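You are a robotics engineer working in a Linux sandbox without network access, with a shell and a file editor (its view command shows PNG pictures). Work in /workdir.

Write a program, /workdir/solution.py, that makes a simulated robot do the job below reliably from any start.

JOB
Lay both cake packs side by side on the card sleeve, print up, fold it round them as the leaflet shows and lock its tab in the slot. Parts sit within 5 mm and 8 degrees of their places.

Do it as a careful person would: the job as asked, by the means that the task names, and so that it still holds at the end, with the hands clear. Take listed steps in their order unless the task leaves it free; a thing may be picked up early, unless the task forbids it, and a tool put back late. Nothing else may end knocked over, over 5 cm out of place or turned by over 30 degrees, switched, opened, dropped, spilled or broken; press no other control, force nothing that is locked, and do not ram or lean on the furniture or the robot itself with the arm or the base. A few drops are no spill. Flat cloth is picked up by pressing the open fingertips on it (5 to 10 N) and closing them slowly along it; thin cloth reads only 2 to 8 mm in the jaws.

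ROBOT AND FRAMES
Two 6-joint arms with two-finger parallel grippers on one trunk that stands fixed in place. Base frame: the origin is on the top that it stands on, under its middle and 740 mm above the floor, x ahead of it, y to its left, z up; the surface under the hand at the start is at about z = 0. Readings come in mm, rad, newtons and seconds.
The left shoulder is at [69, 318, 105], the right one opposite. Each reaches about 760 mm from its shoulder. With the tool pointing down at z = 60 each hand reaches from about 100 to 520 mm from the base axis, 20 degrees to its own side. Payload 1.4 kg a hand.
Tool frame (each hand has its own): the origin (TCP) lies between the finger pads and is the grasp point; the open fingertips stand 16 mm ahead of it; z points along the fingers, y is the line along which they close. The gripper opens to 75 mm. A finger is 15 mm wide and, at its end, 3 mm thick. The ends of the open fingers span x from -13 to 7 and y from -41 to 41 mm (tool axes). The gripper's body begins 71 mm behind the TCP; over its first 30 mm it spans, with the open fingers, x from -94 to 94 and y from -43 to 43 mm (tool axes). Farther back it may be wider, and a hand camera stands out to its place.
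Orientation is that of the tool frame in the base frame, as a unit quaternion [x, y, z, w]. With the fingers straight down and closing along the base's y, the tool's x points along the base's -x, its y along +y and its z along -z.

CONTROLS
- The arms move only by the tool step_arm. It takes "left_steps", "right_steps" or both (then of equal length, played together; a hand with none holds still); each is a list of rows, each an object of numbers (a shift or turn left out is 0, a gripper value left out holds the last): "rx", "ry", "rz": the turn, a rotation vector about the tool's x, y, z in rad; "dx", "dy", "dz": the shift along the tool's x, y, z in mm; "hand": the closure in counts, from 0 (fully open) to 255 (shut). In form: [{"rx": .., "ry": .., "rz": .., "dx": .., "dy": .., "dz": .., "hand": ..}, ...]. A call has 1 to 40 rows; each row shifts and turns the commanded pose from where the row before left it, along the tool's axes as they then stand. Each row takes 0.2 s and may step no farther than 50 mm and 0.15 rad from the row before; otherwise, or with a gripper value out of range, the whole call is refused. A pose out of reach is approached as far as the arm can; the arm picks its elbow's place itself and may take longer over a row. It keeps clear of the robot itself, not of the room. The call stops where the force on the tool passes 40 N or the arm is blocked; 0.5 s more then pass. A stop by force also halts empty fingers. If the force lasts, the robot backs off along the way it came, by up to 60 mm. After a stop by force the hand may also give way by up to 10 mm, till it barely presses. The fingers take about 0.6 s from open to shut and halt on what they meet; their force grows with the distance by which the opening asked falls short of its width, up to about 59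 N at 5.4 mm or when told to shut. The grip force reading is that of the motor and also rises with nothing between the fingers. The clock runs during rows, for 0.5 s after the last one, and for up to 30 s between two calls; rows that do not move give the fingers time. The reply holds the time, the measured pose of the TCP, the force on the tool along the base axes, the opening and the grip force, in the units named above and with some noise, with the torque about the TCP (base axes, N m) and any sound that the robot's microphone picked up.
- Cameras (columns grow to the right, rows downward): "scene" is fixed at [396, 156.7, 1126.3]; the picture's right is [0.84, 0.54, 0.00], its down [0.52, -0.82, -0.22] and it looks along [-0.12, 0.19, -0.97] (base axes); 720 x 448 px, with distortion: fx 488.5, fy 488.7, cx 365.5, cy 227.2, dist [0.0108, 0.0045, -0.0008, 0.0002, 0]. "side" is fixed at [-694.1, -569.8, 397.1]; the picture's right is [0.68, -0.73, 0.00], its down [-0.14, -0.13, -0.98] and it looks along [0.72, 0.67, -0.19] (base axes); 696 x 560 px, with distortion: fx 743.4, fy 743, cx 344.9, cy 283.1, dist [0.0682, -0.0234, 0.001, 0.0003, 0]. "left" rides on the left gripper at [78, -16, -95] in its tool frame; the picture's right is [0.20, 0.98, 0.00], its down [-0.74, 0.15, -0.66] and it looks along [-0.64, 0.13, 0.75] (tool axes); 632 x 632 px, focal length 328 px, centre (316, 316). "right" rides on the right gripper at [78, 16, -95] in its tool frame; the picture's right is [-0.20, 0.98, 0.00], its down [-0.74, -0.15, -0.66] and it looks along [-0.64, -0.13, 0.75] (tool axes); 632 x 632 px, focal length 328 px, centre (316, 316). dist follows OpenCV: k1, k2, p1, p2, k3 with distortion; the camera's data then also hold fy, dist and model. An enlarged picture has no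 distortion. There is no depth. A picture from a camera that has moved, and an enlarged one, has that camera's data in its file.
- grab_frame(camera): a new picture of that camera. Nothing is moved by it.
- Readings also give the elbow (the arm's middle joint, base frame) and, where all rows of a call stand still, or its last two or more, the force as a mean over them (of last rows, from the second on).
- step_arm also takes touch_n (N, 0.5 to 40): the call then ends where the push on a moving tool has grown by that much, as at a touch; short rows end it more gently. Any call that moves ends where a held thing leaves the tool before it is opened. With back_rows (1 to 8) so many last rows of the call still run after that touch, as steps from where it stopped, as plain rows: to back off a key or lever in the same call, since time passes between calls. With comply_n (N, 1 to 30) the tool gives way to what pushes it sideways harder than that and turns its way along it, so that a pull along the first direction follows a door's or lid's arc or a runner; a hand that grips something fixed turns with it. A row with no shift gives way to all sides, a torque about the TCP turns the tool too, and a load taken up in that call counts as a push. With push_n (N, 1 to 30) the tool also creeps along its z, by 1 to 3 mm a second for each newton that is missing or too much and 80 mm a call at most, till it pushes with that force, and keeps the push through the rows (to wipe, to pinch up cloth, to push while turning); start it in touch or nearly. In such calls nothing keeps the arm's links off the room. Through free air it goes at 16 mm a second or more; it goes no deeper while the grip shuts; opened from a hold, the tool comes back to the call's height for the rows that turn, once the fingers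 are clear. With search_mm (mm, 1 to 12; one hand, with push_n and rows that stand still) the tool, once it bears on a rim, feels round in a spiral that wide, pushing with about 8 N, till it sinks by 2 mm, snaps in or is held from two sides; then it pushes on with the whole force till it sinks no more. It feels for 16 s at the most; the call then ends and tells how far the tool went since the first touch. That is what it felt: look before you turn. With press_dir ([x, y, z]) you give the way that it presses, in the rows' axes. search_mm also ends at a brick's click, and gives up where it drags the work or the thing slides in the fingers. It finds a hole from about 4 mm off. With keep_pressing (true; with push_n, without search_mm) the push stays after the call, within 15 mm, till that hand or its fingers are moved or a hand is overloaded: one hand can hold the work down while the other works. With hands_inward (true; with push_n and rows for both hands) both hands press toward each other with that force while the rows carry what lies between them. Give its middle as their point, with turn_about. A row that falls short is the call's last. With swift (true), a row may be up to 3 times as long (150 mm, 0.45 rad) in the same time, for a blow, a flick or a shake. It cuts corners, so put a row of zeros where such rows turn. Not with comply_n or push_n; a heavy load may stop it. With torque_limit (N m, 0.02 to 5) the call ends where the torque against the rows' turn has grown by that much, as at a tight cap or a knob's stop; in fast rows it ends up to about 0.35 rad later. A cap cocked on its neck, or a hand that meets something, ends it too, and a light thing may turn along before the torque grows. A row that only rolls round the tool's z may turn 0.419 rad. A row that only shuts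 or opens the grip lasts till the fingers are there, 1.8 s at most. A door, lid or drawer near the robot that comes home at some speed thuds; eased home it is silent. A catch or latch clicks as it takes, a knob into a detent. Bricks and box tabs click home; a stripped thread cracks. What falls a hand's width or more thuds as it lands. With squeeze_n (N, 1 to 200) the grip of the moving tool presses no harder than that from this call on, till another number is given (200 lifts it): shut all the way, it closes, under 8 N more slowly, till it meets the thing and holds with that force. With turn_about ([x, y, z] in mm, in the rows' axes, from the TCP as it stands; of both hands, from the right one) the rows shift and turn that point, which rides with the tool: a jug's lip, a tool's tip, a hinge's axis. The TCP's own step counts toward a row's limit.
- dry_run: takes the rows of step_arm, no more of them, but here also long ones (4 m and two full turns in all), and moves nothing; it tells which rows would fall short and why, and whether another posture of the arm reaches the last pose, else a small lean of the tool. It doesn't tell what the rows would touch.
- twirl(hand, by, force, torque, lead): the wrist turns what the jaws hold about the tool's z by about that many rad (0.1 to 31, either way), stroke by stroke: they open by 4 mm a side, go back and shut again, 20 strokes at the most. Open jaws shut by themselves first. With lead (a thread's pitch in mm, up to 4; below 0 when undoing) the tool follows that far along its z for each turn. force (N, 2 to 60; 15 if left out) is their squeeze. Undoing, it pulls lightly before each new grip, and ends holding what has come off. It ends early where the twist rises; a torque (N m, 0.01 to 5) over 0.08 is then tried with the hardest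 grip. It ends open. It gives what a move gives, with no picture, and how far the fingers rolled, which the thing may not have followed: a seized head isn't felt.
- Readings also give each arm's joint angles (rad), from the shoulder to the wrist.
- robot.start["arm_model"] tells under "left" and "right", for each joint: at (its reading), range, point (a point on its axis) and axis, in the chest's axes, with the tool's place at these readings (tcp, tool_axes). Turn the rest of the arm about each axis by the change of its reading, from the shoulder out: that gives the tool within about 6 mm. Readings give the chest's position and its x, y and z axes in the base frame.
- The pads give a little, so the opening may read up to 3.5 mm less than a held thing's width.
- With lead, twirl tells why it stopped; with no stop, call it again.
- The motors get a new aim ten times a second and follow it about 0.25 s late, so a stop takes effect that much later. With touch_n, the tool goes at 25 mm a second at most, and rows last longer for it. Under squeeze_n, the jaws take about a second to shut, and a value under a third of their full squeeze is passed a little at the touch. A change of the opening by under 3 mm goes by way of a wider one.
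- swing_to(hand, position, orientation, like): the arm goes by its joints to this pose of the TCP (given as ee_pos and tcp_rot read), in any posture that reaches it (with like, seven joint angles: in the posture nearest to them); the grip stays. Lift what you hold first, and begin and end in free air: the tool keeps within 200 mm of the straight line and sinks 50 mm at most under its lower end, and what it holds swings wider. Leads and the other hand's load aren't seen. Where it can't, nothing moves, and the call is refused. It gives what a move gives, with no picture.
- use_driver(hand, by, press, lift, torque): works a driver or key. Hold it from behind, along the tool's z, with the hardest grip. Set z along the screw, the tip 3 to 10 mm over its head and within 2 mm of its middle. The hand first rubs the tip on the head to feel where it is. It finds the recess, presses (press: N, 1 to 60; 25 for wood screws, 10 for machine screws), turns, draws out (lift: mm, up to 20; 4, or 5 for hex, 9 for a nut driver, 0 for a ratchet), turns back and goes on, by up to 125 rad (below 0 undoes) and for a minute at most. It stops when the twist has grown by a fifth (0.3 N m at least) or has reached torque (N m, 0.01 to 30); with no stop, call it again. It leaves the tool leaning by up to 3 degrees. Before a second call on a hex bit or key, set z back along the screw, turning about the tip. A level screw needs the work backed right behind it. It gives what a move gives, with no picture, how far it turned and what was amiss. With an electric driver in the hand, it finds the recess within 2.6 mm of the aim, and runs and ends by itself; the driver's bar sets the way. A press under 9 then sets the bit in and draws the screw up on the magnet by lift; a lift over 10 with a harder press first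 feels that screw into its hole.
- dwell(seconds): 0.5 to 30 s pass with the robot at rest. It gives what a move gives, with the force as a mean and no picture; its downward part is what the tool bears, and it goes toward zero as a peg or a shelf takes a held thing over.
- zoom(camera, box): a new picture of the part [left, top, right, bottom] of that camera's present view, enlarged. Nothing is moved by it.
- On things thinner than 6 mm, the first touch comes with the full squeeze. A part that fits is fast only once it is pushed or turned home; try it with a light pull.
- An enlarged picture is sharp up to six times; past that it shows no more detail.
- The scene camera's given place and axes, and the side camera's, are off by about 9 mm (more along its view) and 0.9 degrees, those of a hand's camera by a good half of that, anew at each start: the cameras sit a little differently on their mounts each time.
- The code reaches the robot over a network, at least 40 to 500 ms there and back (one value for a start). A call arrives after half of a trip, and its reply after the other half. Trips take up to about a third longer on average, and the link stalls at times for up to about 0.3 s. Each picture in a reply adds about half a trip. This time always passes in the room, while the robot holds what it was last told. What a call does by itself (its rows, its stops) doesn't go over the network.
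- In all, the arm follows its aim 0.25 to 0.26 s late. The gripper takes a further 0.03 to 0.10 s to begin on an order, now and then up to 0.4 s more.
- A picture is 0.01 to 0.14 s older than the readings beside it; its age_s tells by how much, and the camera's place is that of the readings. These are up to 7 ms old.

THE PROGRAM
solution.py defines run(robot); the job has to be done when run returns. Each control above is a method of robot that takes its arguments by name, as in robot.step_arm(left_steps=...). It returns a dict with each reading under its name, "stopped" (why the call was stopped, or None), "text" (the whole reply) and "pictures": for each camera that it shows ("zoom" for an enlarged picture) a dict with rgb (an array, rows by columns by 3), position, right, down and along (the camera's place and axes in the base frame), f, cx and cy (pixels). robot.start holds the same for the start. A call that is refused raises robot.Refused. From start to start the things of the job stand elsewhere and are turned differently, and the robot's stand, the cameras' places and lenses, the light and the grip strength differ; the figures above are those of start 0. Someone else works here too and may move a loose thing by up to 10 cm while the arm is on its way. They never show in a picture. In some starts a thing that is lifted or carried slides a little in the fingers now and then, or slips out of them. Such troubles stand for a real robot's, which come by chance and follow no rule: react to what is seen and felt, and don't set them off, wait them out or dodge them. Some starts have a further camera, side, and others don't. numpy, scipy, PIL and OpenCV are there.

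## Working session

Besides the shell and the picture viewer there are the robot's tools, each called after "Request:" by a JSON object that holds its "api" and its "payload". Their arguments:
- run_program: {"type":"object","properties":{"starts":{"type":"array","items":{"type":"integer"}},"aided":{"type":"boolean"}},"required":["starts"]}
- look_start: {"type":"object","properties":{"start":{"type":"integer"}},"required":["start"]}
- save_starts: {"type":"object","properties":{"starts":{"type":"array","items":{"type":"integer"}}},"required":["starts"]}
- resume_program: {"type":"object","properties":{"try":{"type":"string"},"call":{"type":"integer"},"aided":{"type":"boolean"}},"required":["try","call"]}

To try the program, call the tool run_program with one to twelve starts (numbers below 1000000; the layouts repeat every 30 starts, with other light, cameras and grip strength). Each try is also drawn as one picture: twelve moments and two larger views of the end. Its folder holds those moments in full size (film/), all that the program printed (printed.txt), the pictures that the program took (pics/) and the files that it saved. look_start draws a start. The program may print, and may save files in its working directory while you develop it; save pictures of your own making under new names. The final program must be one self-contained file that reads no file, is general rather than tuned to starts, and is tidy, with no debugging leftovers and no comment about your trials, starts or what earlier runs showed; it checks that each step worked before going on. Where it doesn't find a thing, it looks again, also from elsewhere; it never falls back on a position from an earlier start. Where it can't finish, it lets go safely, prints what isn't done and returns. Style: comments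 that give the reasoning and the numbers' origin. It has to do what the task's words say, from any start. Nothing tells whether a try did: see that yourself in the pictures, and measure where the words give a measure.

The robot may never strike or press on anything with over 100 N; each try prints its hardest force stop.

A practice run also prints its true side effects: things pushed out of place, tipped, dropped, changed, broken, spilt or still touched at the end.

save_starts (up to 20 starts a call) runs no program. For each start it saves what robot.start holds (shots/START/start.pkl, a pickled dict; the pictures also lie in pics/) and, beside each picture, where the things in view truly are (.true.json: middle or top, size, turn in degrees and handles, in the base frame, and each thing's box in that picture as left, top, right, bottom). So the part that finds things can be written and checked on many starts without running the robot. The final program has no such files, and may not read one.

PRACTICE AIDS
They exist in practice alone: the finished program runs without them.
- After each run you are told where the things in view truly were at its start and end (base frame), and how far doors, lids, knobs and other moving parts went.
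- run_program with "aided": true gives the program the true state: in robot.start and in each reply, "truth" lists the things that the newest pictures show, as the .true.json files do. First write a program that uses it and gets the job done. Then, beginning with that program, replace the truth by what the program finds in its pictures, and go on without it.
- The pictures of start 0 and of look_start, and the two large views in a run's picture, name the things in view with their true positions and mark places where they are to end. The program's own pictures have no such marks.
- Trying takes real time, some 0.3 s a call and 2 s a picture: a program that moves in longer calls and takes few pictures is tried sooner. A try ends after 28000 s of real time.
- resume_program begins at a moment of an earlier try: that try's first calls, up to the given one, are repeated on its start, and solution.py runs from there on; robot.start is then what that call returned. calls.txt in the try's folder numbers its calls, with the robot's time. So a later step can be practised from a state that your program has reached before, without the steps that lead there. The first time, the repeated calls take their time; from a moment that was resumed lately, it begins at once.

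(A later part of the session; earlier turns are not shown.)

```bash
cd /workdir; ls; wc -l src/*; cat src/a_geometry.py src/b_things.py
```

```text
__pycache__
bak
dev
pics
runs
shots
solution.py
src
start0
view
  175 src/a_geometry.py
  261 src/b_things.py
  377 src/c_belief.py
  338 src/d_plans.py
  101 src/e_motion.py
  263 src/f_cell.py
  451 src/g_job.py
 1966 total
"""Twin pack: lay two cake packs on a card sleeve, fold it round them and lock its tab.

One arm does the job:
  1. find table, leaflet, sleeve and packs, and calibrate the arm on them with its camera;
  2. slide the sleeve to where the hand has room for the whole fold;
  3. lay the packs on the base panel and close the gap between them;
  4. pinch the tab wall and crease the hinges, so that the card stays curled;
  5. push the curled card over the packs and steer the tab into its slot.

Lengths are in mm and poses are 4 x 4 matrices; most functions take whole arrays of them.
"""
from contextlib import suppress

import cv2
import numpy as np
from scipy.ndimage import map_coordinates
from scipy.sparse import coo_matrix
from scipy.sparse.csgraph import dijkstra
from scipy.spatial.transform import Rotation


class Setback(Exception):
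    """A step did not come off. It may be tried again after a new look."""


# ------------------------------------------------------------------------------ geometry

X, Y, Z = range(3)
rad, inv, norm = np.radians, np.linalg.inv, np.linalg.norm


def shift(x=0.0, y=0.0, z=0.0):
    x, y, z = np.broadcast_arrays(x, y, z)
    T = np.zeros(x.shape + (4, 4)) + np.eye(4)
    T[..., X, 3], T[..., Y, 3], T[..., Z, 3] = x, y, z
    return T


def turn(axis, angle):
    T = np.zeros(np.shape(angle) + (4, 4)) + np.eye(4)
    i, j = (axis + 1) % 3, (axis + 2) % 3
    T[..., i, i] = T[..., j, j] = np.cos(angle)
    T[..., j, i] = np.sin(angle)
    T[..., i, j] = -T[..., j, i]
    return T


def flat(spot):
    """The pose on the table for [x, y, yaw]."""
    spot = np.asarray(spot, float)
    return shift(spot[..., 0], spot[..., 1]) @ turn(Z, spot[..., 2])


def spot_of(T):
    return np.stack([T[..., X, 3], T[..., Y, 3], np.arctan2(T[..., Y, X], T[..., X, X])], -1)


def pose(v):
    """The pose for [x, y, z, rotation vector]."""
    T = shift(v[..., 0], v[..., 1], v[..., 2])
    R = Rotation.from_rotvec(v[..., 3:].reshape(-1, 3)).as_matrix()
    T[..., :3, :3] = R.reshape(v.shape[:-1] + (3, 3))
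    return T


def vector_of(T):
    return np.r_[T[:3, 3], Rotation.from_matrix(T[:3, :3]).as_rotvec()]


def placed(T, points):
    """Points (n x 3) given in the frames T, in the frame that T is given in."""
    return np.asarray(points, float) @ np.swapaxes(T[..., :3, :3], -1, -2) + T[..., None, :3, 3]


def wrapped(angle, period=2 * np.pi):
    return (angle + period / 2) % period - period / 2


def grid(*axes):
    return np.stack(np.meshgrid(*axes, indexing='ij'), -1).reshape(-1, len(axes)).astype(float)


def box_distance(points, half):
    """Signed distance from a box round the origin with these half sizes."""
    d = np.abs(points) - half
    return norm(np.maximum(d, 0), axis=-1) + np.minimum(d.max(-1), 0)


def straight(A, B, step=15.0, angle=0.1):
    """Poses along the straight way from A (left out) to B."""
    v = vector_of(inv(A) @ B)
    n = int(max(norm(v[:3]) / step, norm(v[3:]) / angle)) + 1
    return A @ pose(np.arange(1, n + 1)[:, None] / n * v)


def search(score, middle, spread, rounds=40, crowd=150):
    """The best point of a rugged score, by differential evolution."""
    rng = np.random.default_rng(0)
    x = middle + rng.normal(size=(4 * crowd, len(middle))) * spread
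    x[0] = middle
    s = score(x)
    keep = np.argsort(-s)[:crowd]
    x, s = x[keep], s[keep]
    for _ in range(rounds):
        good = x[np.argsort(-s)[rng.integers(crowd // 8, size=crowd)]]
        a, b = x[rng.integers(crowd, size=(2, crowd))]
        trial = x + rng.uniform(0.3, 0.9, (crowd, 1)) * (good - x + a - b)
        t = score(trial)
        better = t > s
        x[better], s[better] = trial[better], t[better]
    return x[s.argmax()], s.max()


# ------------------------------------------------------------------------------- the arm

# Link lengths and joint ranges are those of robot.start['arm_model'], whose third joint is
# fixed and is left out. side is +1 for the left arm and -1 for the right one.
JOINT_LOW = np.array([-2.583, -1.536, 0.035, -1.536, 0.035, -2.059])
JOINT_HIGH = np.array([3.019, 2.059, 3.054, 1.536, 3.107, 2.059])
WRIST_TO_TOOL = turn(Y, np.pi / 2) @ shift(44, 0, 166.3)
TIP = 16.0      # the fingertips stand this far ahead of the TCP
OPEN = 75.0
DOWN = np.array([0.0, 0.0, -1.0])
STIFFNESS = np.array([100, 100, 100, 10, 10, 10])   # N m per rad that a joint trails its command


def arm_base(side):
    return np.array([60.0, 300.0 * side])


def links(q, side):
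    """The frames of upper arm, forearm, wrist and tool."""
    q = np.moveaxis(q, -1, 0)
    upper = shift(*arm_base(side), 105) @ turn(Z, -side * q[0]) @ shift(20) @ turn(Y, q[1])
    fore = upper @ shift(z=264) @ turn(Y, q[2] - np.pi / 2)
    wrist = fore @ shift(245, 0, 60) @ turn(Y, q[3])
    tool = wrist @ shift(74) @ turn(Z, side * (q[4] - np.pi / 2)) @ turn(X, -side * q[5])
    return upper, fore, wrist, tool @ WRIST_TO_TOOL


def joints_for(tool, side):
    """The joint angles, elbow up, for a pose of the tool; nan where it is out of reach."""
    T = shift(*-arm_base(side), -105) @ tool @ inv(WRIST_TO_TOOL)
    swing = np.arctan2(T[..., Y, 3], T[..., X, 3])
    T = turn(Z, -swing) @ T
    yaw = np.arcsin(np.clip(T[..., Y, X], -1, 1))
    pitch = wrapped(np.arctan2(-T[..., Z, X], T[..., X, X]) - np.pi / 2) + np.pi / 2
    rest = turn(Z, -yaw) @ turn(Y, -pitch) @ T
    roll = np.arctan2(rest[..., Z, Y], rest[..., Y, Y])
    out, up = T[..., X, 3] - 20 - 74 * np.cos(pitch), T[..., Z, 3] + 74 * np.sin(pitch)
    a, b, c = 264, np.hypot(245, 60), np.hypot(out, up)
    with np.errstate(invalid='ignore'):
        shoulder = np.arctan2(out, up) - np.arccos((a * a + c * c - b * b) / (2 * a * c))
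        elbow = np.arccos((c * c - a * a - b * b) / (2 * a * b)) + np.arctan2(60, 245)
    return np.stack([-side * swing, shoulder, elbow, pitch - shoulder - elbow + np.pi / 2,
                     np.pi / 2 + side * yaw, -side * roll], -1)


def bearing(q, side, force):
    """How far the command has to be ahead of a posture for the fingertips to push with a force."""
    near = q[..., None, :] + np.r_[np.zeros((1, 6)), 1e-4 * np.eye(6)]
    tips = placed(links(near, side)[-1], [[0, 0, TIP]])[..., 0, :] / 1000
    levers = (tips[..., 1:, :] - tips[..., :1, :]) / 1e-4
    return (levers * np.asarray(force)[..., None, :]).sum(-1) / STIFFNESS


def slack(q):
    """How far (rad) the joints are from the ends of their ranges."""
    room = np.minimum(q - JOINT_LOW, JOINT_HIGH - q)
    # A nearly stretched elbow turns small errors of reach into large ones of angle.
    room[..., 2] -= 0.6 * (q[..., 2] < np.pi / 2)
    # joints_for holds only with the wrist in front of the base's axis and not bent over backwards.
    shoulder, fore, pitch = np.moveaxis(np.cumsum(q[..., 1:4], -1), -1, 0)
    out = 20 + 264 * np.sin(shoulder) + 245 * np.sin(fore) - 60 * np.cos(fore) + 74 * np.sin(pitch)
    return np.nan_to_num(np.min([room.min(-1), (out - 50) / 400, pitch - 0.5], 0), nan=-9.0)


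# ---------------------------------------------------------------------------- the things

# The sleeve's frame lies under the middle of its base panel, with x toward the hinges.
# Its panels are base, side wall, top and tab wall; all sizes are measured on the parts.
PANELS = np.array([121.0, 43.6, 106.9, 41.0])
CARD_WIDTH, CARD = 80.0, 2.0
FLAT_FOLDS = rad([0.0, 0.0, 20.0])      # the tab wall comes slightly raised
SLEEVE_ENDS = (-60.5, 252.0)
SLOT, TAB = -46.5, 3.0                  # the 4 mm slot's middle, and the tab's length
PACK = np.array([120.0, 50.0, 40.0])
PACK_PLACES = np.array([32.5, -17.5])   # touching, between the side wall and the slot

# Sleeve and packs as six boxes, and the thing (0 sleeve, 1 and 2 packs) that each belongs to.
BOX_HALF = np.array([[length, CARD_WIDTH, CARD] for length in PANELS] + [PACK, PACK]) / 2
BOX_THING = np.array([0, 0, 0, 0, 1, 2])
GREEN, YELLOW = 0, 1
BOX_COLOUR = np.minimum(BOX_THING, YELLOW)
CORNERS = grid([-1, 1], [-1, 1], [-1, 1])

# The leaflet is a 420 x 306 mm sheet that leans at 60 degrees; its stand reaches 193 mm back.
# Its frame lies at the middle of the lower edge, with y pointing to the back.
LEAFLET_FACE = turn(X, rad(60))
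LEAFLET_CORNERS = np.array([[-210, 0, 0], [210, 0, 0], [210, 306, 0], [-210, 306, 0]])
# Spots of the print (across, up the sheet) that are green, yellow and blank.
LEAFLET_PRINT = (
    [(90, 42), (165, 42), (90, 90), (165, 90), (127, 67), (-25, 93), (-59, 51), (-66, 88),
     (12, 97), (-152, 194), (-180, 183), (-124, 206), (165, 213), (-179, 64), (73, 181)],
    [(110, 110), (155, 110), (110, 21), (155, 21), (1, 51), (-25, 44), (28, 60), (-75, 197),
     (-17, 261)],
    [(58, 70), (195, 77), (-152, 140), (-52, 155), (141, 158), (-159, 233), (41, 246),
     (-152, 22), (41, 291), (141, 255), (35, 20), (-105, 110)])


def panel_frames(folds):
    """The middles of the four panels in the sleeve's frame, for three hinge angles."""
    T = shift(np.zeros(folds.shape[:-1]), 0, CARD / 2)
    frames = [T]
    for i in range(3):
        T = T @ shift(PANELS[i] / 2) @ turn(Y, -folds[..., i]) @ shift(PANELS[i + 1] / 2)
        frames.append(T)
    return np.stack(frames, -3)


def leaflet_distance(points, leaflet):
    """Distance from the wedge that the leaflet and its stand take up."""
    x, y, z = np.moveaxis(placed(inv(flat(leaflet)), points), -1, 0)
    beside = np.abs(x) - 210
    before = np.maximum(np.maximum(z * 0.5 - y * 0.866, y - 193), z - 265)
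    return np.where((beside > 0) & (before > 0), np.hypot(beside, before),
                    np.maximum(beside, before))


# ------------------------------------------------------------------------------ pictures

class Picture:
    """A camera's picture, its lens and its colours as they differ from the table's."""

    def __init__(self, data):
        self.given = shift(*data['position'])
        axes = np.array([data['right'], data['down'], data['along']]).T
        self.given[:3, :3] = Rotation.from_matrix(axes).as_matrix()
        self.focal = np.array([data['f'], data.get('fy') or data['f']])
        self.centre = np.array([data['cx'], data['cy']]) - 0.5
        self.distortion = np.zeros(5) if data.get('dist') is None else np.array(data['dist'])
        self.rgb = np.asarray(data['rgb'], np.float32)
        self.size = np.array(self.rgb.shape[1::-1])

    def pixels(self, camera, points):
        """Where points show when the camera has this pose; far outside if behind it."""
        P = placed(inv(camera), points)
        depth = P[..., Z]
        x, y = (np.clip(P[..., i] / np.maximum(depth, 1), -2, 2) for i in (X, Y))
        k1, k2, p1, p2, k3 = self.distortion
        r2 = x * x + y * y
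        g = 1 + r2 * (k1 + r2 * (k2 + r2 * k3))
        uv = np.stack([x * g + 2 * p1 * x * y + p2 * (r2 + 2 * x * x),
                       y * g + 2 * p2 * x * y + p1 * (r2 + 2 * y * y)], -1)
        return np.where(((depth > 10) & (r2 < 2.2))[..., None], uv * self.focal + self.centre, -999)

    def shows(self, uv, border=0):
        return ((uv >= border) & (uv <= self.size - 1 - border)).all(-1)

    def at(self, image, uv, outside=False):
        ij = np.clip(np.rint(uv).astype(int), 0, self.size - 1)
        return np.where(self.shows(uv), image[ij[..., 1], ij[..., 0]], outside)

    def sort_colours(self, camera, table_points):
        """Colour ratios don't change with shade, and the table's take out the camera's cast."""
        red, green, blue = cv2.split(cv2.GaussianBlur(self.rgb, (0, 0), 0.8) + 4)
        maps = np.log(green / red), np.log(green / blue), (red + green + blue) / 3
        uv = self.pixels(camera, table_points)
        u, v, light = (self.at(m, uv) for m in maps)
        beige = (u > -0.25) & (u < 0.08) & (v > 0.08) & (v < 0.36) & (light > 45)
        if beige.sum() < 10:
            raise Setback('the picture shows no table')
        beige &= light > 0.75 * np.median(light[beige])
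        u0, v0, light0 = (np.median(m[beige]) for m in (u, v, light))
        u, v, self.light = maps[0] - u0, maps[1] - v0, maps[2] / light0
        # Against the table the card has u = 0.5, a pack v = 0.3 to 0.9, the floor u = -0.08.
        self.hue = np.stack([u, v])
        self.mask = np.stack([(u > 0.3) & (v > -0.15), (v > 0.27) & (u < 0.12)])
        # The robot's parts are dark; so are the card's cut edges, but those are thin.
        dark = (self.light < np.where(v < -0.04, 0.5, 0.3)) & ~self.mask.any(0)
        self.dark = cv2.morphologyEx(dark.astype(np.uint8), cv2.MORPH_OPEN, np.ones((5, 5))) > 0
        # These are linear in the share that a thing has of a pixel, so they don't shift edges.
        red, green, blue = cv2.split(self.rgb)
        self.tint = np.stack([green - np.exp(u0) * red, green - np.exp(v0) * blue]) / light0
        return self

    def blot(self, camera, outline):
        """A mask of what a flat or convex thing with these corners covers."""
        mask = np.zeros(self.light.shape, np.uint8)
        between = np.linspace(0, 1, 12)[:, None, None, None]
        points = between * outline[:, None] + (1 - between) * outline
        uv = self.pixels(camera, points.reshape(-1, 3))
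        uv = uv[uv[:, 0] > -999]
        if len(uv):
            cv2.fillConvexPoly(mask, cv2.convexHull(uv.astype(np.int32)), 1)
        return mask > 0


def on_table(xy, height=0.0):
    return np.concatenate([xy, np.full(xy.shape[:-1] + (1,), height)], -1)


def softened(mask, pixels=1.5):
    return cv2.GaussianBlur(mask.astype(np.float32), (0, 0), pixels)


def leaflet_blot(picture, camera, leaflet):
    return picture.blot(camera, placed(flat(leaflet) @ LEAFLET_FACE, LEAFLET_CORNERS))


def gripper_blot(picture, mount, width):
    """A mask of what the fingers and the gripper's body hide from the hand's camera."""
    finger = np.array([[x, y, z] for back, thick, z in ((-7, 4, 17), (-66, 26, -48))
                       for x in (back, 8) for y in (-1, thick)]) + [0, width / 2, 0]
    parts = finger, finger * [1, -1, 1], grid([-92, 12], [-72, 72], [-62, -75])
    return np.any([picture.blot(mount, part) for part in parts], 0)


def find_leaflet(picture, camera, near=None):
    """The leaflet's spot, by its print, and the share of the print that matches there."""
    u, v = picture.hue
    green, yellow = picture.mask[GREEN] | (u > 0.25) & (v > -0.12), picture.mask[YELLOW]
    blank = (v < -0.05) & (u < 0.2) & (picture.light > 0.55)
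    spots = on_table(np.concatenate(LEAFLET_PRINT).astype(float))
    kinds = np.repeat(range(3), [len(s) for s in LEAFLET_PRINT])

    def scorer(blur):
        maps = [softened(m, blur) for m in (green, yellow, blank)]

        def score(leaflet):
            face = flat(leaflet) @ LEAFLET_FACE
            uv = picture.pixels(camera, placed(face, spots))
            shares = [picture.at(m, uv[:, kinds == k]).mean(-1) for k, m in enumerate(maps)]
            facing = ((camera[:3, 3] - face[:, :3, 3]) * face[:, :3, Z]).sum(-1) > 0
            return np.cbrt(np.prod(shares, 0)) * facing
        return score

    if near is None:
        # Its green drawings lie low on the sheet, so green spots tell where to try.
        xy = grid(np.arange(-650, 750, 24), np.arange(-750, 750, 24))
        xy = xy[picture.at(softened(green, 4), picture.pixels(camera, on_table(xy, 60))) > 0.3]
        yaw = rad(np.arange(0, 360, 6))
        tried = flat(np.c_[np.repeat(xy, len(yaw), 0), np.tile(yaw, len(xy))])
        tried = spot_of(np.concatenate([tried @ shift(-127, -33), tried @ shift(25, -46)]))
        if not len(tried):
            return np.zeros(3), 0.0
        near = tried[np.argsort(-scorer(4)(tried))[:4]]
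    sharp = scorer(1.5)
    return max((search(sharp, spot, [15, 15, 0.08], 20, 60) for spot in np.atleast_2d(near)),
               key=lambda found: found[1])


def table_votes(picture, camera, leaflet, standing):
    """For each pixel, how much it speaks for or against being table."""
    # The floor can be of the table's colour, but a sharp edge parts them. So the table is
    # the smooth beige that reaches in between the things that stand on it.
    u, v = (softened(hue) for hue in picture.hue)
    logs = np.log(cv2.GaussianBlur(picture.rgb, (0, 0), 1.5) + 8)
    slope = np.hypot(*np.gradient(logs, axis=(0, 1))).max(-1)
    sheet = leaflet_blot(picture, camera, leaflet)
    feet = placed(flat(leaflet), LEAFLET_CORNERS[:2])[:, :2]
    sure = picture.blot(camera, on_table(np.r_[feet, standing, [arm_base(1), arm_base(-1), [0, 0]]]))
    beige = (np.abs(u) < 0.1) & (v > -0.08) & (v < 0.14) & ~sheet
    smooth = beige & (slope < 0.009 + np.median(slope[beige & sure]))
    _, labels = cv2.connectedComponents(cv2.erode(smooth.astype(np.uint8), np.ones((4, 4))))
    seeds = np.bincount(labels[sure], minlength=labels.max() + 1) > 40
    grown = cv2.dilate((seeds[labels] & (labels > 0)).astype(np.uint8), np.ones((9, 9))) > 0
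    unsure = picture.dark | picture.mask.any(0) | sheet | (labels > 0)
    return np.where(grown | sure, 1.0, np.where(unsure, 0, -0.3))


class Table:
    """The table top: a rectangle given by the normals of its edges and their offsets."""

    def __init__(self, pictures, camera, leaflet, standing):
        steps = np.arange(-1000, 1000, 8)
        cells, middle, best = on_table(grid(steps, steps)), len(steps) // 2, -np.inf
        # The arm hides a different part in each picture, so the best vote counts.
        votes = np.max([p.at(table_votes(p, camera, leaflet, standing), p.pixels(camera, cells))
                        for p in pictures], 0).astype(np.float32).reshape(len(steps), -1) - 0.03
        for degrees in range(90):
            turned = cv2.warpAffine(votes, cv2.getRotationMatrix2D((middle, middle), -degrees, 1),
                                    votes.shape, borderValue=-0.03)
            # The mast stands on the table, so the rectangle is grown from the origin.
            ends = [[middle - 15, middle + 15], [middle - 15, middle + 15]]
            for axis in (0, 1) * 3:
                low, high = ends[1 - axis]
                sums = np.cumsum(np.moveaxis(turned, axis, 0)[:, low:high].sum(1))
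                ends[axis] = [sums[:middle].argmin() + 1, sums[middle:].argmax() + middle + 1]
            total = turned[slice(*ends[0]), slice(*ends[1])].sum()
            if total > best:
                best, (x, y) = total, (np.array(ends) - middle - 0.5) * 8
                axes = turn(Z, rad(degrees))[:2, :2].T
                self.normals = np.concatenate([axes, -axes])
                self.offsets = np.array([x[1], y[1], -x[0], -y[0]])

    def inside(self, xy):
        """How far points lie inside each of the four edges."""
        return self.offsets - xy[..., :2] @ self.normals.T


def find_oblong(picture, camera, colour, size, ignored):
    """The spot of the best oblong of this colour and size, and the share of it that shows."""
    mask = picture.mask[colour] & ~ignored
    if colour == YELLOW:
        mask = (picture.hue[1] > 0.17) & (picture.hue[0] < 0.1) & ~ignored & (
            softened(mask, 6) > 0.02)
    bare = (np.abs(picture.hue) < 0.1).all(0) & ~picture.dark & ~ignored
    fill, out = softened(mask) - 0.7 * softened(bare), softened(mask)
    half = np.asarray(size) / 2
    inner = grid(np.linspace(-0.92, 0.92, 14), [-0.75, -0.25, 0.25, 0.75], [1]) * half
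    rim = np.r_[grid(np.linspace(-1, 1, 10), [-1, 1], [0]), grid([-1, 1], [-0.6, 0, 0.6], [0])]
    # A tall thing's sides show too, so its rim is looked for that much farther out.
    rim *= half + 5 + 0.4 * half[Z]

    def score(spots):
        T = flat(spots) @ shift(z=half[Z])
        return (picture.at(fill, picture.pixels(camera, placed(T, inner))).mean(-1)
                - 0.5 * picture.at(out, picture.pixels(camera, placed(T, rim))).mean(-1))

    xy = grid(np.arange(-500, 750, 16), np.arange(-850, 850, 16))
    xy = xy[picture.at(out, picture.pixels(camera, on_table(xy, size[Z]))) > 0.5]
    if not len(xy):
        return np.zeros(3), 0.0
    yaw = rad(np.arange(0, 180, 10))
    tried = np.c_[np.repeat(xy, len(yaw), 0), np.tile(yaw, len(xy))]
    return search(score, tried[score(tried).argmax()], [15, 15, 0.1], 20, 60)


def slot_showing(picture, camera, sleeve):
    """How clearly a sleeve at this spot shows a bright slot with green card on both sides."""
    across = grid(np.arange(-78, -28, 0.5), np.linspace(-14, 14, 9), [CARD])
    uv = picture.pixels(camera, placed(flat(sleeve), across))
    green = picture.at(picture.hue[GREEN], uv).reshape(-1, 9).mean(1)
    beside = np.minimum(green[:-28], green[28:])
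    return float((beside - green[14:-14])[beside > 0.3].max(initial=0))
```

```bash
cd /workdir; cat src/c_belief.py
```

```text
# -------------------------------------------------------------------- calibrating by sight

def fingertip(picture, near):
    """The top of the dark finger near this pixel, or None without a plain table behind it."""
    left, top = np.rint(near).astype(int) - 32
    patch = cv2.resize(picture.light[top:top + 64, left:left + 64], None, fx=4, fy=4,
                       interpolation=cv2.INTER_CUBIC)
    behind, finger = np.median(patch[:40]), np.percentile(patch[-60:], 10)
    if behind < 0.6 or finger > 0.55 * behind:
        return None
    rows, columns = np.nonzero(patch < (behind + finger) / 2)
    if rows.min() < 20:
        return None
    apex = np.array([columns[rows < rows.min() + 6].mean(), rows.min()]) / 4 - 0.4 + [left, top]
    around = apex + [[-8, -2], [0, -6], [8, -2]]
    plain = max(np.abs(picture.at(hue, around)).max() for hue in picture.hue) < 0.12
    return apex if plain and picture.at(picture.dark, apex + [0, 7]) else None


# That top is the corner of the finger's end next to the camera, in the tool's frame.
FINGERTIPS = np.array([[6.3, -39.0, 15.8], [6.3, 39.0, 15.8]])


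def first_hit(boxes, eye, points):
    """For rays from the eye through points: the first box met and its colour there, or -1."""
    local = inv(boxes)
    start = placed(local, eye[None])
    ray = placed(local, points) - start + 1e-9
    a, b = (BOX_HALF[:, None] - start) / ray, (-BOX_HALF[:, None] - start) / ray
    enter, leave = np.minimum(a, b), np.maximum(a, b).min(-1)
    face, enter = enter.argmax(-1), enter.max(-1)
    enter[(enter > leave) | (leave < 0)] = np.inf
    box = np.where(np.isfinite(enter.min(0)), enter.argmin(0), -1)
    # The card's cut edges are brown: its long sides, and its two ends where they face the eye.
    ends = np.array([start[0, 0, X] < 0, False, False, start[3, 0, X] > 0, False, False])
    face = np.choose(box.clip(0), face)
    cut = (BOX_COLOUR[box] == GREEN) & ((face == Y) | (face == X) & ends[box])
    return box, np.where(cut | (box < 0), -1, BOX_COLOUR[box])


def edge_points():
    """Rows along the boxes' edges, 4 mm apart: the box, a point and the point 1 mm on."""
    rows = []
    for box, along, a, b in grid(range(6), range(3), [-1, 1], [-1, 1]).astype(int):
        half = BOX_HALF[box]
        P = np.tile(np.roll([0.0, a, b], along) * half, (int(half[along] / 2), 1))
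        P[:, along] = np.linspace(-1, 1, len(P)) * (half[along] - 2.5)
        rows.append(np.c_[np.full(len(P), box), P, P + np.eye(3)[along]])
    return np.concatenate(rows)


EDGES = edge_points()


class Outline:
    """The points of the boxes' edges at which a camera sees their green or yellow end."""

    def __init__(self, picture, camera, boxes, things, blind):
        rows = EDGES[np.isin(BOX_THING[EDGES[:, 0].astype(int)], things)]
        self.box, eye = rows[:, 0].astype(int), camera[:3, 3]
        world = self.points(boxes, rows[:, 1:4])
        uv = picture.pixels(camera, world)
        normal = (picture.pixels(camera, self.points(boxes, rows[:, 4:])) - uv)[:, ::-1] * [1, -1]
        length = norm(normal, axis=-1)
        at = np.flatnonzero(picture.shows(uv, 8) & (length > 0.15) & ~picture.at(blind, uv))
        normal /= np.maximum(length, 1e-9)[:, None]

        def seen(pixels):
            """Whether the box and its colour show this far out from the edge."""
            size = norm(world[at] - eye, axis=-1, keepdims=True) / picture.focal[0]
            box, colour = first_hit(boxes, eye, world[at] + pixels * size * normal[at] @ camera[:3, :2].T)
            return box == self.box[at], colour == BOX_COLOUR[self.box[at]]

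        (box_in, colour_in), (box_out, colour_out) = seen(-0.3), seen(0.3)
        normal[at[colour_out]] *= -1
        at = at[(box_in | box_out) & (colour_in != colour_out)]
        for pixels in -4, -2, 1.5, 3:
            at = at[seen(pixels)[1] == (pixels < 0)]
        self.box, self.local, self.normal = self.box[at], rows[at, 1:4], normal[at]
        self.colour, self.thing = BOX_COLOUR[self.box], BOX_THING[self.box]

    def points(self, boxes, local):
        T = boxes[..., self.box, :3, :]
        return (T[..., :3] * local[:, None]).sum(-1) + T[..., 3]

    def pixels(self, picture, camera, boxes):
        return picture.pixels(camera, self.points(boxes, self.local))

    def measure(self, picture, uv, reach):
        """How far out (pixels) each edge really lies, nan if not found; and which are hidden."""
        steps = np.arange(-reach - 4, reach + 5)
        line = uv[:, None] + steps[:, None] * self.normal[:, None]

        def along(image):
            return map_coordinates(image, line[..., ::-1].transpose(2, 0, 1), order=1, mode='nearest')

        def runs(values, first, last):
            return np.mean([values[:, k:k + 2 * reach + 1] for k in range(first + 4, last + 5)], 0)

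        green = (self.colour == GREEN)[:, None]
        u, v = along(picture.hue[0]), along(picture.hue[1])
        hue = np.where(green, u * (v > -0.15), v * (u < 0.15))
        inside, outside = runs(hue, -3, -2), runs(hue, 2, 3)
        dark = picture.at(picture.dark, line, True)
        clear = runs(dark, -4, 4) == 0
        edge = (inside > np.where(green, 0.25, 0.15)) & (outside < 0.55 * inside) & clear
        steep = (runs(hue, -2, -1) - runs(hue, 1, 2)) * edge / (1 + (steps[4:-4] / reach) ** 2 / 2)
        best = steep.argmax(-1)
        tint = np.where(green, along(picture.tint[GREEN]), along(picture.tint[YELLOW]))
        tint = np.take_along_axis(tint, best[:, None] + np.arange(1, 8), -1)
        high, low = tint[:, :2].mean(-1, keepdims=True), tint[:, -2:].mean(-1, keepdims=True)
        # The share of the thing in the three middle pixels tells where between them it ends.
        share = np.clip((tint[:, 2:-2] - low) / np.maximum(high - low, 1e-3), -0.2, 1.2).sum(-1)
        found = (steep.max(-1) > 0.06) & ((high - low)[:, 0] > 0.02)
        return np.where(found, best - reach - 1.5 + share, np.nan), ~clear[:, reach]


class Belief:
    """One Kalman filter for the errors of arm and cameras and for the places of the things.

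    The hand camera measures things and fingertips in the same picture, so what it leaves
    open (a shift of the whole world) doesn't matter for handling them.
    """
    # The parts of the state and their spreads at first, after the errors stated for this robot.
    PARTS = dict(offsets=rad([2, 2, 2, 4.5, 4.5, 3]),       # of the joints' readings
                 sag=rad([0, 0.15, 0.3, 1.2, 1.2, 0]),      # of the joints, per N m of weight
                 gains=[0.004] * 6,
                 shift=[15] * 3,
                 mount=[4] * 3 + [rad(0.5)] * 3,
                 scene=[8, 8, 12] + [rad(0.7)] * 3,
                 things=[0] * 18,                           # six for each, from its anchor
                 folds=[0, 0, rad(1)],
                 wander=[1.5] * 3 + [rad(0.3)] * 3,         # of the hand; holds only near a posture
                 jitter=[0.2] * 3 + [rad(0.08)] * 3,        # new in each picture
                 swell=[0.3] * 2)                           # of green and yellow outlines, likewise
    SPREAD = np.concatenate(list(PARTS.values()))
    AT = {name: slice(end - len(part), end) for (name, part), end
          in zip(PARTS.items(), np.cumsum([len(part) for part in PARTS.values()]))}
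    FRESH = slice(AT['jitter'].start, None)
    SWELL = np.array([-0.45, -0.8])     # pixels: rounded, shaded edges show a little inside

    def __init__(self, side, middle):
        self.side = side
        self.x, self.P = np.zeros(len(self.SPREAD)), np.diag(self.SPREAD ** 2)
        self.x[self.AT['folds']] = FLAT_FOLDS
        self.anchors = np.array([np.eye(4)] * 3)
        self.held = None
        self.middle = middle    # a posture amid the work, round which the errors are laid out
        self.middle_load = self.weight_torques(middle)

    def weight_torques(self, q):
        """N m on the joints; the masses (kg) are estimates for an arm of this size."""
        frames = links(q, self.side)
        masses = [(1.47, [0, 0, 132]), (0.98, [122, 0, 30]), (0.87, [54, 0, 0]), (0.65, [-44, 0, -106])]
        middles = [placed(T, [at])[..., 0, :] for T, (_, at) in zip(frames, masses)]
        joints = [(T[..., :3, 3], T[..., :3, Y]) for T in frames[:3]]
        joints.append((placed(frames[2], [[74, 0, 0]])[..., 0, :], self.side * frames[2][..., :3, Z]))
        torques = np.zeros(q.shape)
        for j, (point, axis) in enumerate(joints):
            lever = sum(mass * (middle - point) for (mass, _), middle in zip(masses[j:], middles[j:]))
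            torques[..., j + 1] = (np.cross(lever, [0, 0, -9.81e-3]) * axis).sum(-1)
        return torques

    def errors(self, q, x):
        """What has to be added to the joints' readings, and the shift of the whole arm."""
        offsets = x[..., self.AT['offsets']]
        joints = (offsets + x[..., self.AT['sag']] * (self.weight_torques(q) - self.middle_load)
                  + x[..., self.AT['gains']] * (q - self.middle))
        moved = links(self.middle + offsets, self.side)[-1] - links(self.middle, self.side)[-1]
        return joints, shift(*np.moveaxis(x[..., self.AT['shift']] - moved[..., :3, 3], -1, 0))

    def tool(self, q, x=None):
        """The true pose of the tool at these readings of the joints."""
        x = self.x if x is None else x
        joints, moved = self.errors(q, x)
        return moved @ links(q + joints, self.side)[-1] @ pose(x[..., self.AT['wander']])

    def readings_for(self, tool):
        """What the joints read when the tool truly has this pose."""
        tool = inv(self.errors(self.middle, self.x)[1]) @ tool @ inv(pose(self.x[self.AT['wander']]))
        q = true = joints_for(tool, self.side)
        for _ in range(2):
            q = true - self.errors(np.nan_to_num(q), self.x)[0]
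        return q

    def things(self, x=None):
        """The poses of the sleeve and the two packs; that of a held pack in the tool's frame."""
        x = self.x if x is None else x
        return self.anchors @ pose(x[..., self.AT['things']].reshape(x.shape[:-1] + (3, 6)))

    def spots(self):
        return spot_of(self.things())

    def folds(self):
        return self.x[self.AT['folds']]

    def boxes(self, q, x=None):
        x = self.x if x is None else x
        things = self.things(x)
        if self.held:
            things[..., self.held, :, :] = self.tool(q, x) @ things[..., self.held, :, :]
        return np.concatenate([things[..., :1, :, :] @ panel_frames(x[..., self.AT['folds']]),
                               things[..., 1:, :, :] @ shift(z=PACK[Z] / 2)], -3)

    def camera(self, picture, x=None):
        x = self.x if x is None else x
        jitter = pose(x[..., self.AT['jitter']])
        if picture.mount is None:
            return picture.given @ pose(x[..., self.AT['scene']]) @ jitter
        return self.tool(picture.joints, x) @ jitter @ picture.mount @ pose(x[..., self.AT['mount']])

    def leave(self, distance):
        """The joints move this far (rad), so what held for the last posture fades."""
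        at, kept = self.AT['wander'], np.exp(-distance / 1.2)
        self.x[at] *= kept
        self.P[at] *= kept
        self.P[:, at] *= kept
        self.P[at, at] += (1 - kept ** 2) * np.diag(self.SPREAD[at] ** 2)

    def loosen(self, thing, mm, degrees):
        """Allow for a thing having slid and turned by about so much, with what lies on it."""
        things = self.things()
        slopes = np.zeros((len(self.x), 3))
        for other, T in enumerate(inv(things[thing]) @ things):
            riding = thing == 0 and other != self.held and (np.abs(T[:2, 3]) < [60, 30]).all()
            if other == thing or riding:
                at = self.AT['things'].start + 6 * other
                slopes[at:at + 2] = T[:2, :2].T @ [[1, 0, -T[Y, 3]], [0, 1, T[X, 3]]]
                slopes[at + 5, 2] = 1
        self.P += slopes @ np.diag([mm, mm, rad(degrees)]) ** 2 @ slopes.T

    def put(self, thing, T, spread=(0,) * 6):
        """Start a thing anew at this pose."""
        at = self.AT['things'].start + 6 * thing + np.arange(6)
        self.anchors[thing], self.x[at] = T, 0
        self.P[at] = self.P[:, at] = 0
        self.P[at, at] = np.square(spread)

    def bend(self, folds, degrees):
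        """Start the hinges anew at these angles."""
        at = self.AT['folds']
        self.x[at] = folds
        self.P[at] = self.P[:, at] = 0
        self.P[at, at] = np.eye(3) * rad(degrees) ** 2

    def pin_world(self):
        """Fix the world's shift and turn on the table, which the hand's camera would let drift."""
        at = [self.AT['offsets'].start, self.AT['shift'].start + X, self.AT['shift'].start + Y]
        self.P = self.P - self.P[:, at] @ np.linalg.solve(self.P[np.ix_(at, at)], self.P[at])
        self.P[at] = self.P[:, at] = 0

    def roots(self):
        """Independent steps of one standard deviation each, as rows."""
        scale = np.sqrt(np.diag(self.P)) + 1e-9
        values, vectors = np.linalg.eigh(self.P / scale / scale[:, None])
        return (vectors * np.sqrt(np.abs(values)) * scale[:, None]).T[values > 1e-9]

    def predict(self, picture, outline, x):
        return outline.pixels(picture, self.camera(picture, x), self.boxes(picture.joints, x))

    def rough_fit(self, picture, outline, roots):
        """The state that lays the outlines on their colours, wherever these lie."""
        uv = self.predict(picture, outline, self.x + np.r_[0 * roots[:1], 0.01 * roots])
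        basis, sizes, motions = np.linalg.svd((uv[1:] - uv[0]).reshape(len(roots), -1) / 0.01,
                                              full_matrices=False)
        count = int((sizes / np.sqrt(len(outline.box)) > 1.5).sum())
        if not count:
            return self.x
        steps = basis[:, :count].T @ roots
        depth = []
        for mask in picture.mask & ~picture.blind:
            mask = cv2.morphologyEx(mask.astype(np.uint8), cv2.MORPH_CLOSE, np.ones((7, 7)))
            depth.append(cv2.distanceTransform(mask, cv2.DIST_L2, 3)
                         - cv2.distanceTransform(1 - mask, cv2.DIST_L2, 3))
        some = slice(None, None, len(outline.box) // 120 + 1)
        green, normal = outline.colour[some] == GREEN, outline.normal[some]
        hidden = picture.dark | picture.blind

        def scorer(width):
            def level(at):
                value = np.where(green, picture.at(depth[GREEN], at), picture.at(depth[YELLOW], at))
                return np.tanh(value / width) * ~picture.at(hidden, at, True)

            def score(z):
                at = self.predict(picture, outline, self.x + z @ steps)[:, some]
                fit = 1.4 * level(at - normal * width) - level(at + normal * width)
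                return 40 * fit.mean(-1) - 0.5 * (z ** 2).sum(-1)
            return score

        wide = sizes[0] / np.sqrt(len(outline.box))
        z = search(scorer(np.clip(wide / 3, 4, 10)), np.zeros(count), 1.0, 30, 20 * min(count, 6))[0]
        near = np.minimum(6 * np.sqrt(len(outline.box)) / sizes[:count], 1)
        return self.x + search(scorer(4), z, near, 15, 48)[0] @ steps

    def fit(self, picture, things):
        """The state and covariance after this picture, and each thing's edges: found, expected."""
        roots, x = self.roots(), self.x

        def outline_at(x):
            return Outline(picture, self.camera(picture, x), self.boxes(picture.joints, x),
                           things, picture.blind)

        outline = outline_at(x)
        if len(outline.box) > 10:
            x = self.rough_fit(picture, outline, roots)
        z = np.linalg.lstsq(roots.T, x - self.x, rcond=None)[0]
        for reach in (9, 5, 3):
            outline = outline_at(x)
            uv = self.predict(picture, outline, x)
            out, hidden = outline.measure(picture, uv, reach)
            found = np.isfinite(out)
            seen = uv + np.nan_to_num(out)[:, None] * outline.normal
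            for _ in range(3):
                near = x + np.r_[0 * roots[:1], 1e-3 * roots]
                off = ((self.predict(picture, outline, near) - seen) * outline.normal).sum(-1)
                off += (near[:, self.AT['swell']] + self.SWELL)[:, outline.colour]
                slopes = (off[1:] - off[0]) / 1e-3
                # Edges are good to about 0.7 pixels; those much farther off are something else.
                weights = found / 0.7 ** 2 / (1 + (off[0] / (reach / 3)) ** 2) ** 2
                normal = np.eye(len(z)) + (slopes * weights) @ slopes.T
                z = np.linalg.solve(normal, (slopes * weights) @ (z @ slopes - off[0]))
                x = self.x + z @ roots
        good = found & (np.abs(off[0]) < 2.0)
        counts = [np.bincount(outline.thing[kept], minlength=3) for kept in (good, good | ~hidden)]
        return x, roots.T @ np.linalg.solve(normal, roots), *counts

    def choose_folds(self, picture, things, guesses):
        """Start the hinges anew at the guess that fits this picture best."""
        merits = []
        for guess in guesses:
            self.bend(guess, 8)
            _, _, found, expected = self.fit(picture, things)
            merits.append(2 * found.sum() - expected.sum())
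        self.bend(guesses[np.argmax(merits)], 8)

    def see_fingertips(self, picture):
        def predict(x):
            return picture.pixels(picture.mount @ pose(x[..., self.AT['mount']]), FINGERTIPS)

        for i in range(2):
            uv = predict(self.x + np.r_[[0 * self.x], 1e-4 * np.eye(len(self.x))])[:, i]
            seen = fingertip(picture, uv[0])
            if seen is not None:
                self.correct(seen - uv[0], (uv[1:] - uv[0]).T / 1e-4, 1.2)

    def correct(self, surprise, slopes, spread):
        """A plain Kalman step, left out if the surprise is beyond belief."""
        S = slopes @ self.P @ slopes.T + spread ** 2 * np.eye(len(surprise))
        if surprise @ np.linalg.solve(S, surprise) < 20:
            gain = self.P @ slopes.T @ inv(S)
            self.x, self.P = self.x + gain @ surprise, self.P - gain @ S @ gain.T

    def see(self, picture, things=(0, 1, 2)):
        """Take a picture in. Returns the things that it shows well, and those that it belies."""
        x, P, found, expected = self.fit(picture, things)
        for thing in things:
            if expected[thing] > 12 and found[thing] < 0.8 * expected[thing] and thing != self.held:
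                # Someone may have moved it by up to 10 cm. Believe that if it fits far better.
                before = self.P.copy()
                self.loosen(thing, 50, 20)
                moved = self.fit(picture, things)
                if (moved[2][thing] > max(1.25 * found[thing], 0.7 * moved[3][thing], 20)
                        and moved[2].sum() > found.sum() + 8):
                    x, P, found, expected = moved
                else:
                    self.P = before
        shown = {t for t in things if found[t] > max(0.6 * expected[t], 15)}
        belied = {t for t in things if expected[t] > 25 and found[t] < 0.45 * expected[t]}
        if shown and belied:
            return self.see(picture, [t for t in things if t not in belied])[0], belied
        if shown:
            self.x, self.P = x, P
            self.x[self.FRESH] = self.P[self.FRESH] = self.P[:, self.FRESH] = 0
            self.P[self.FRESH, self.FRESH] = np.diag(self.SPREAD[self.FRESH] ** 2)
        return shown, belied
```

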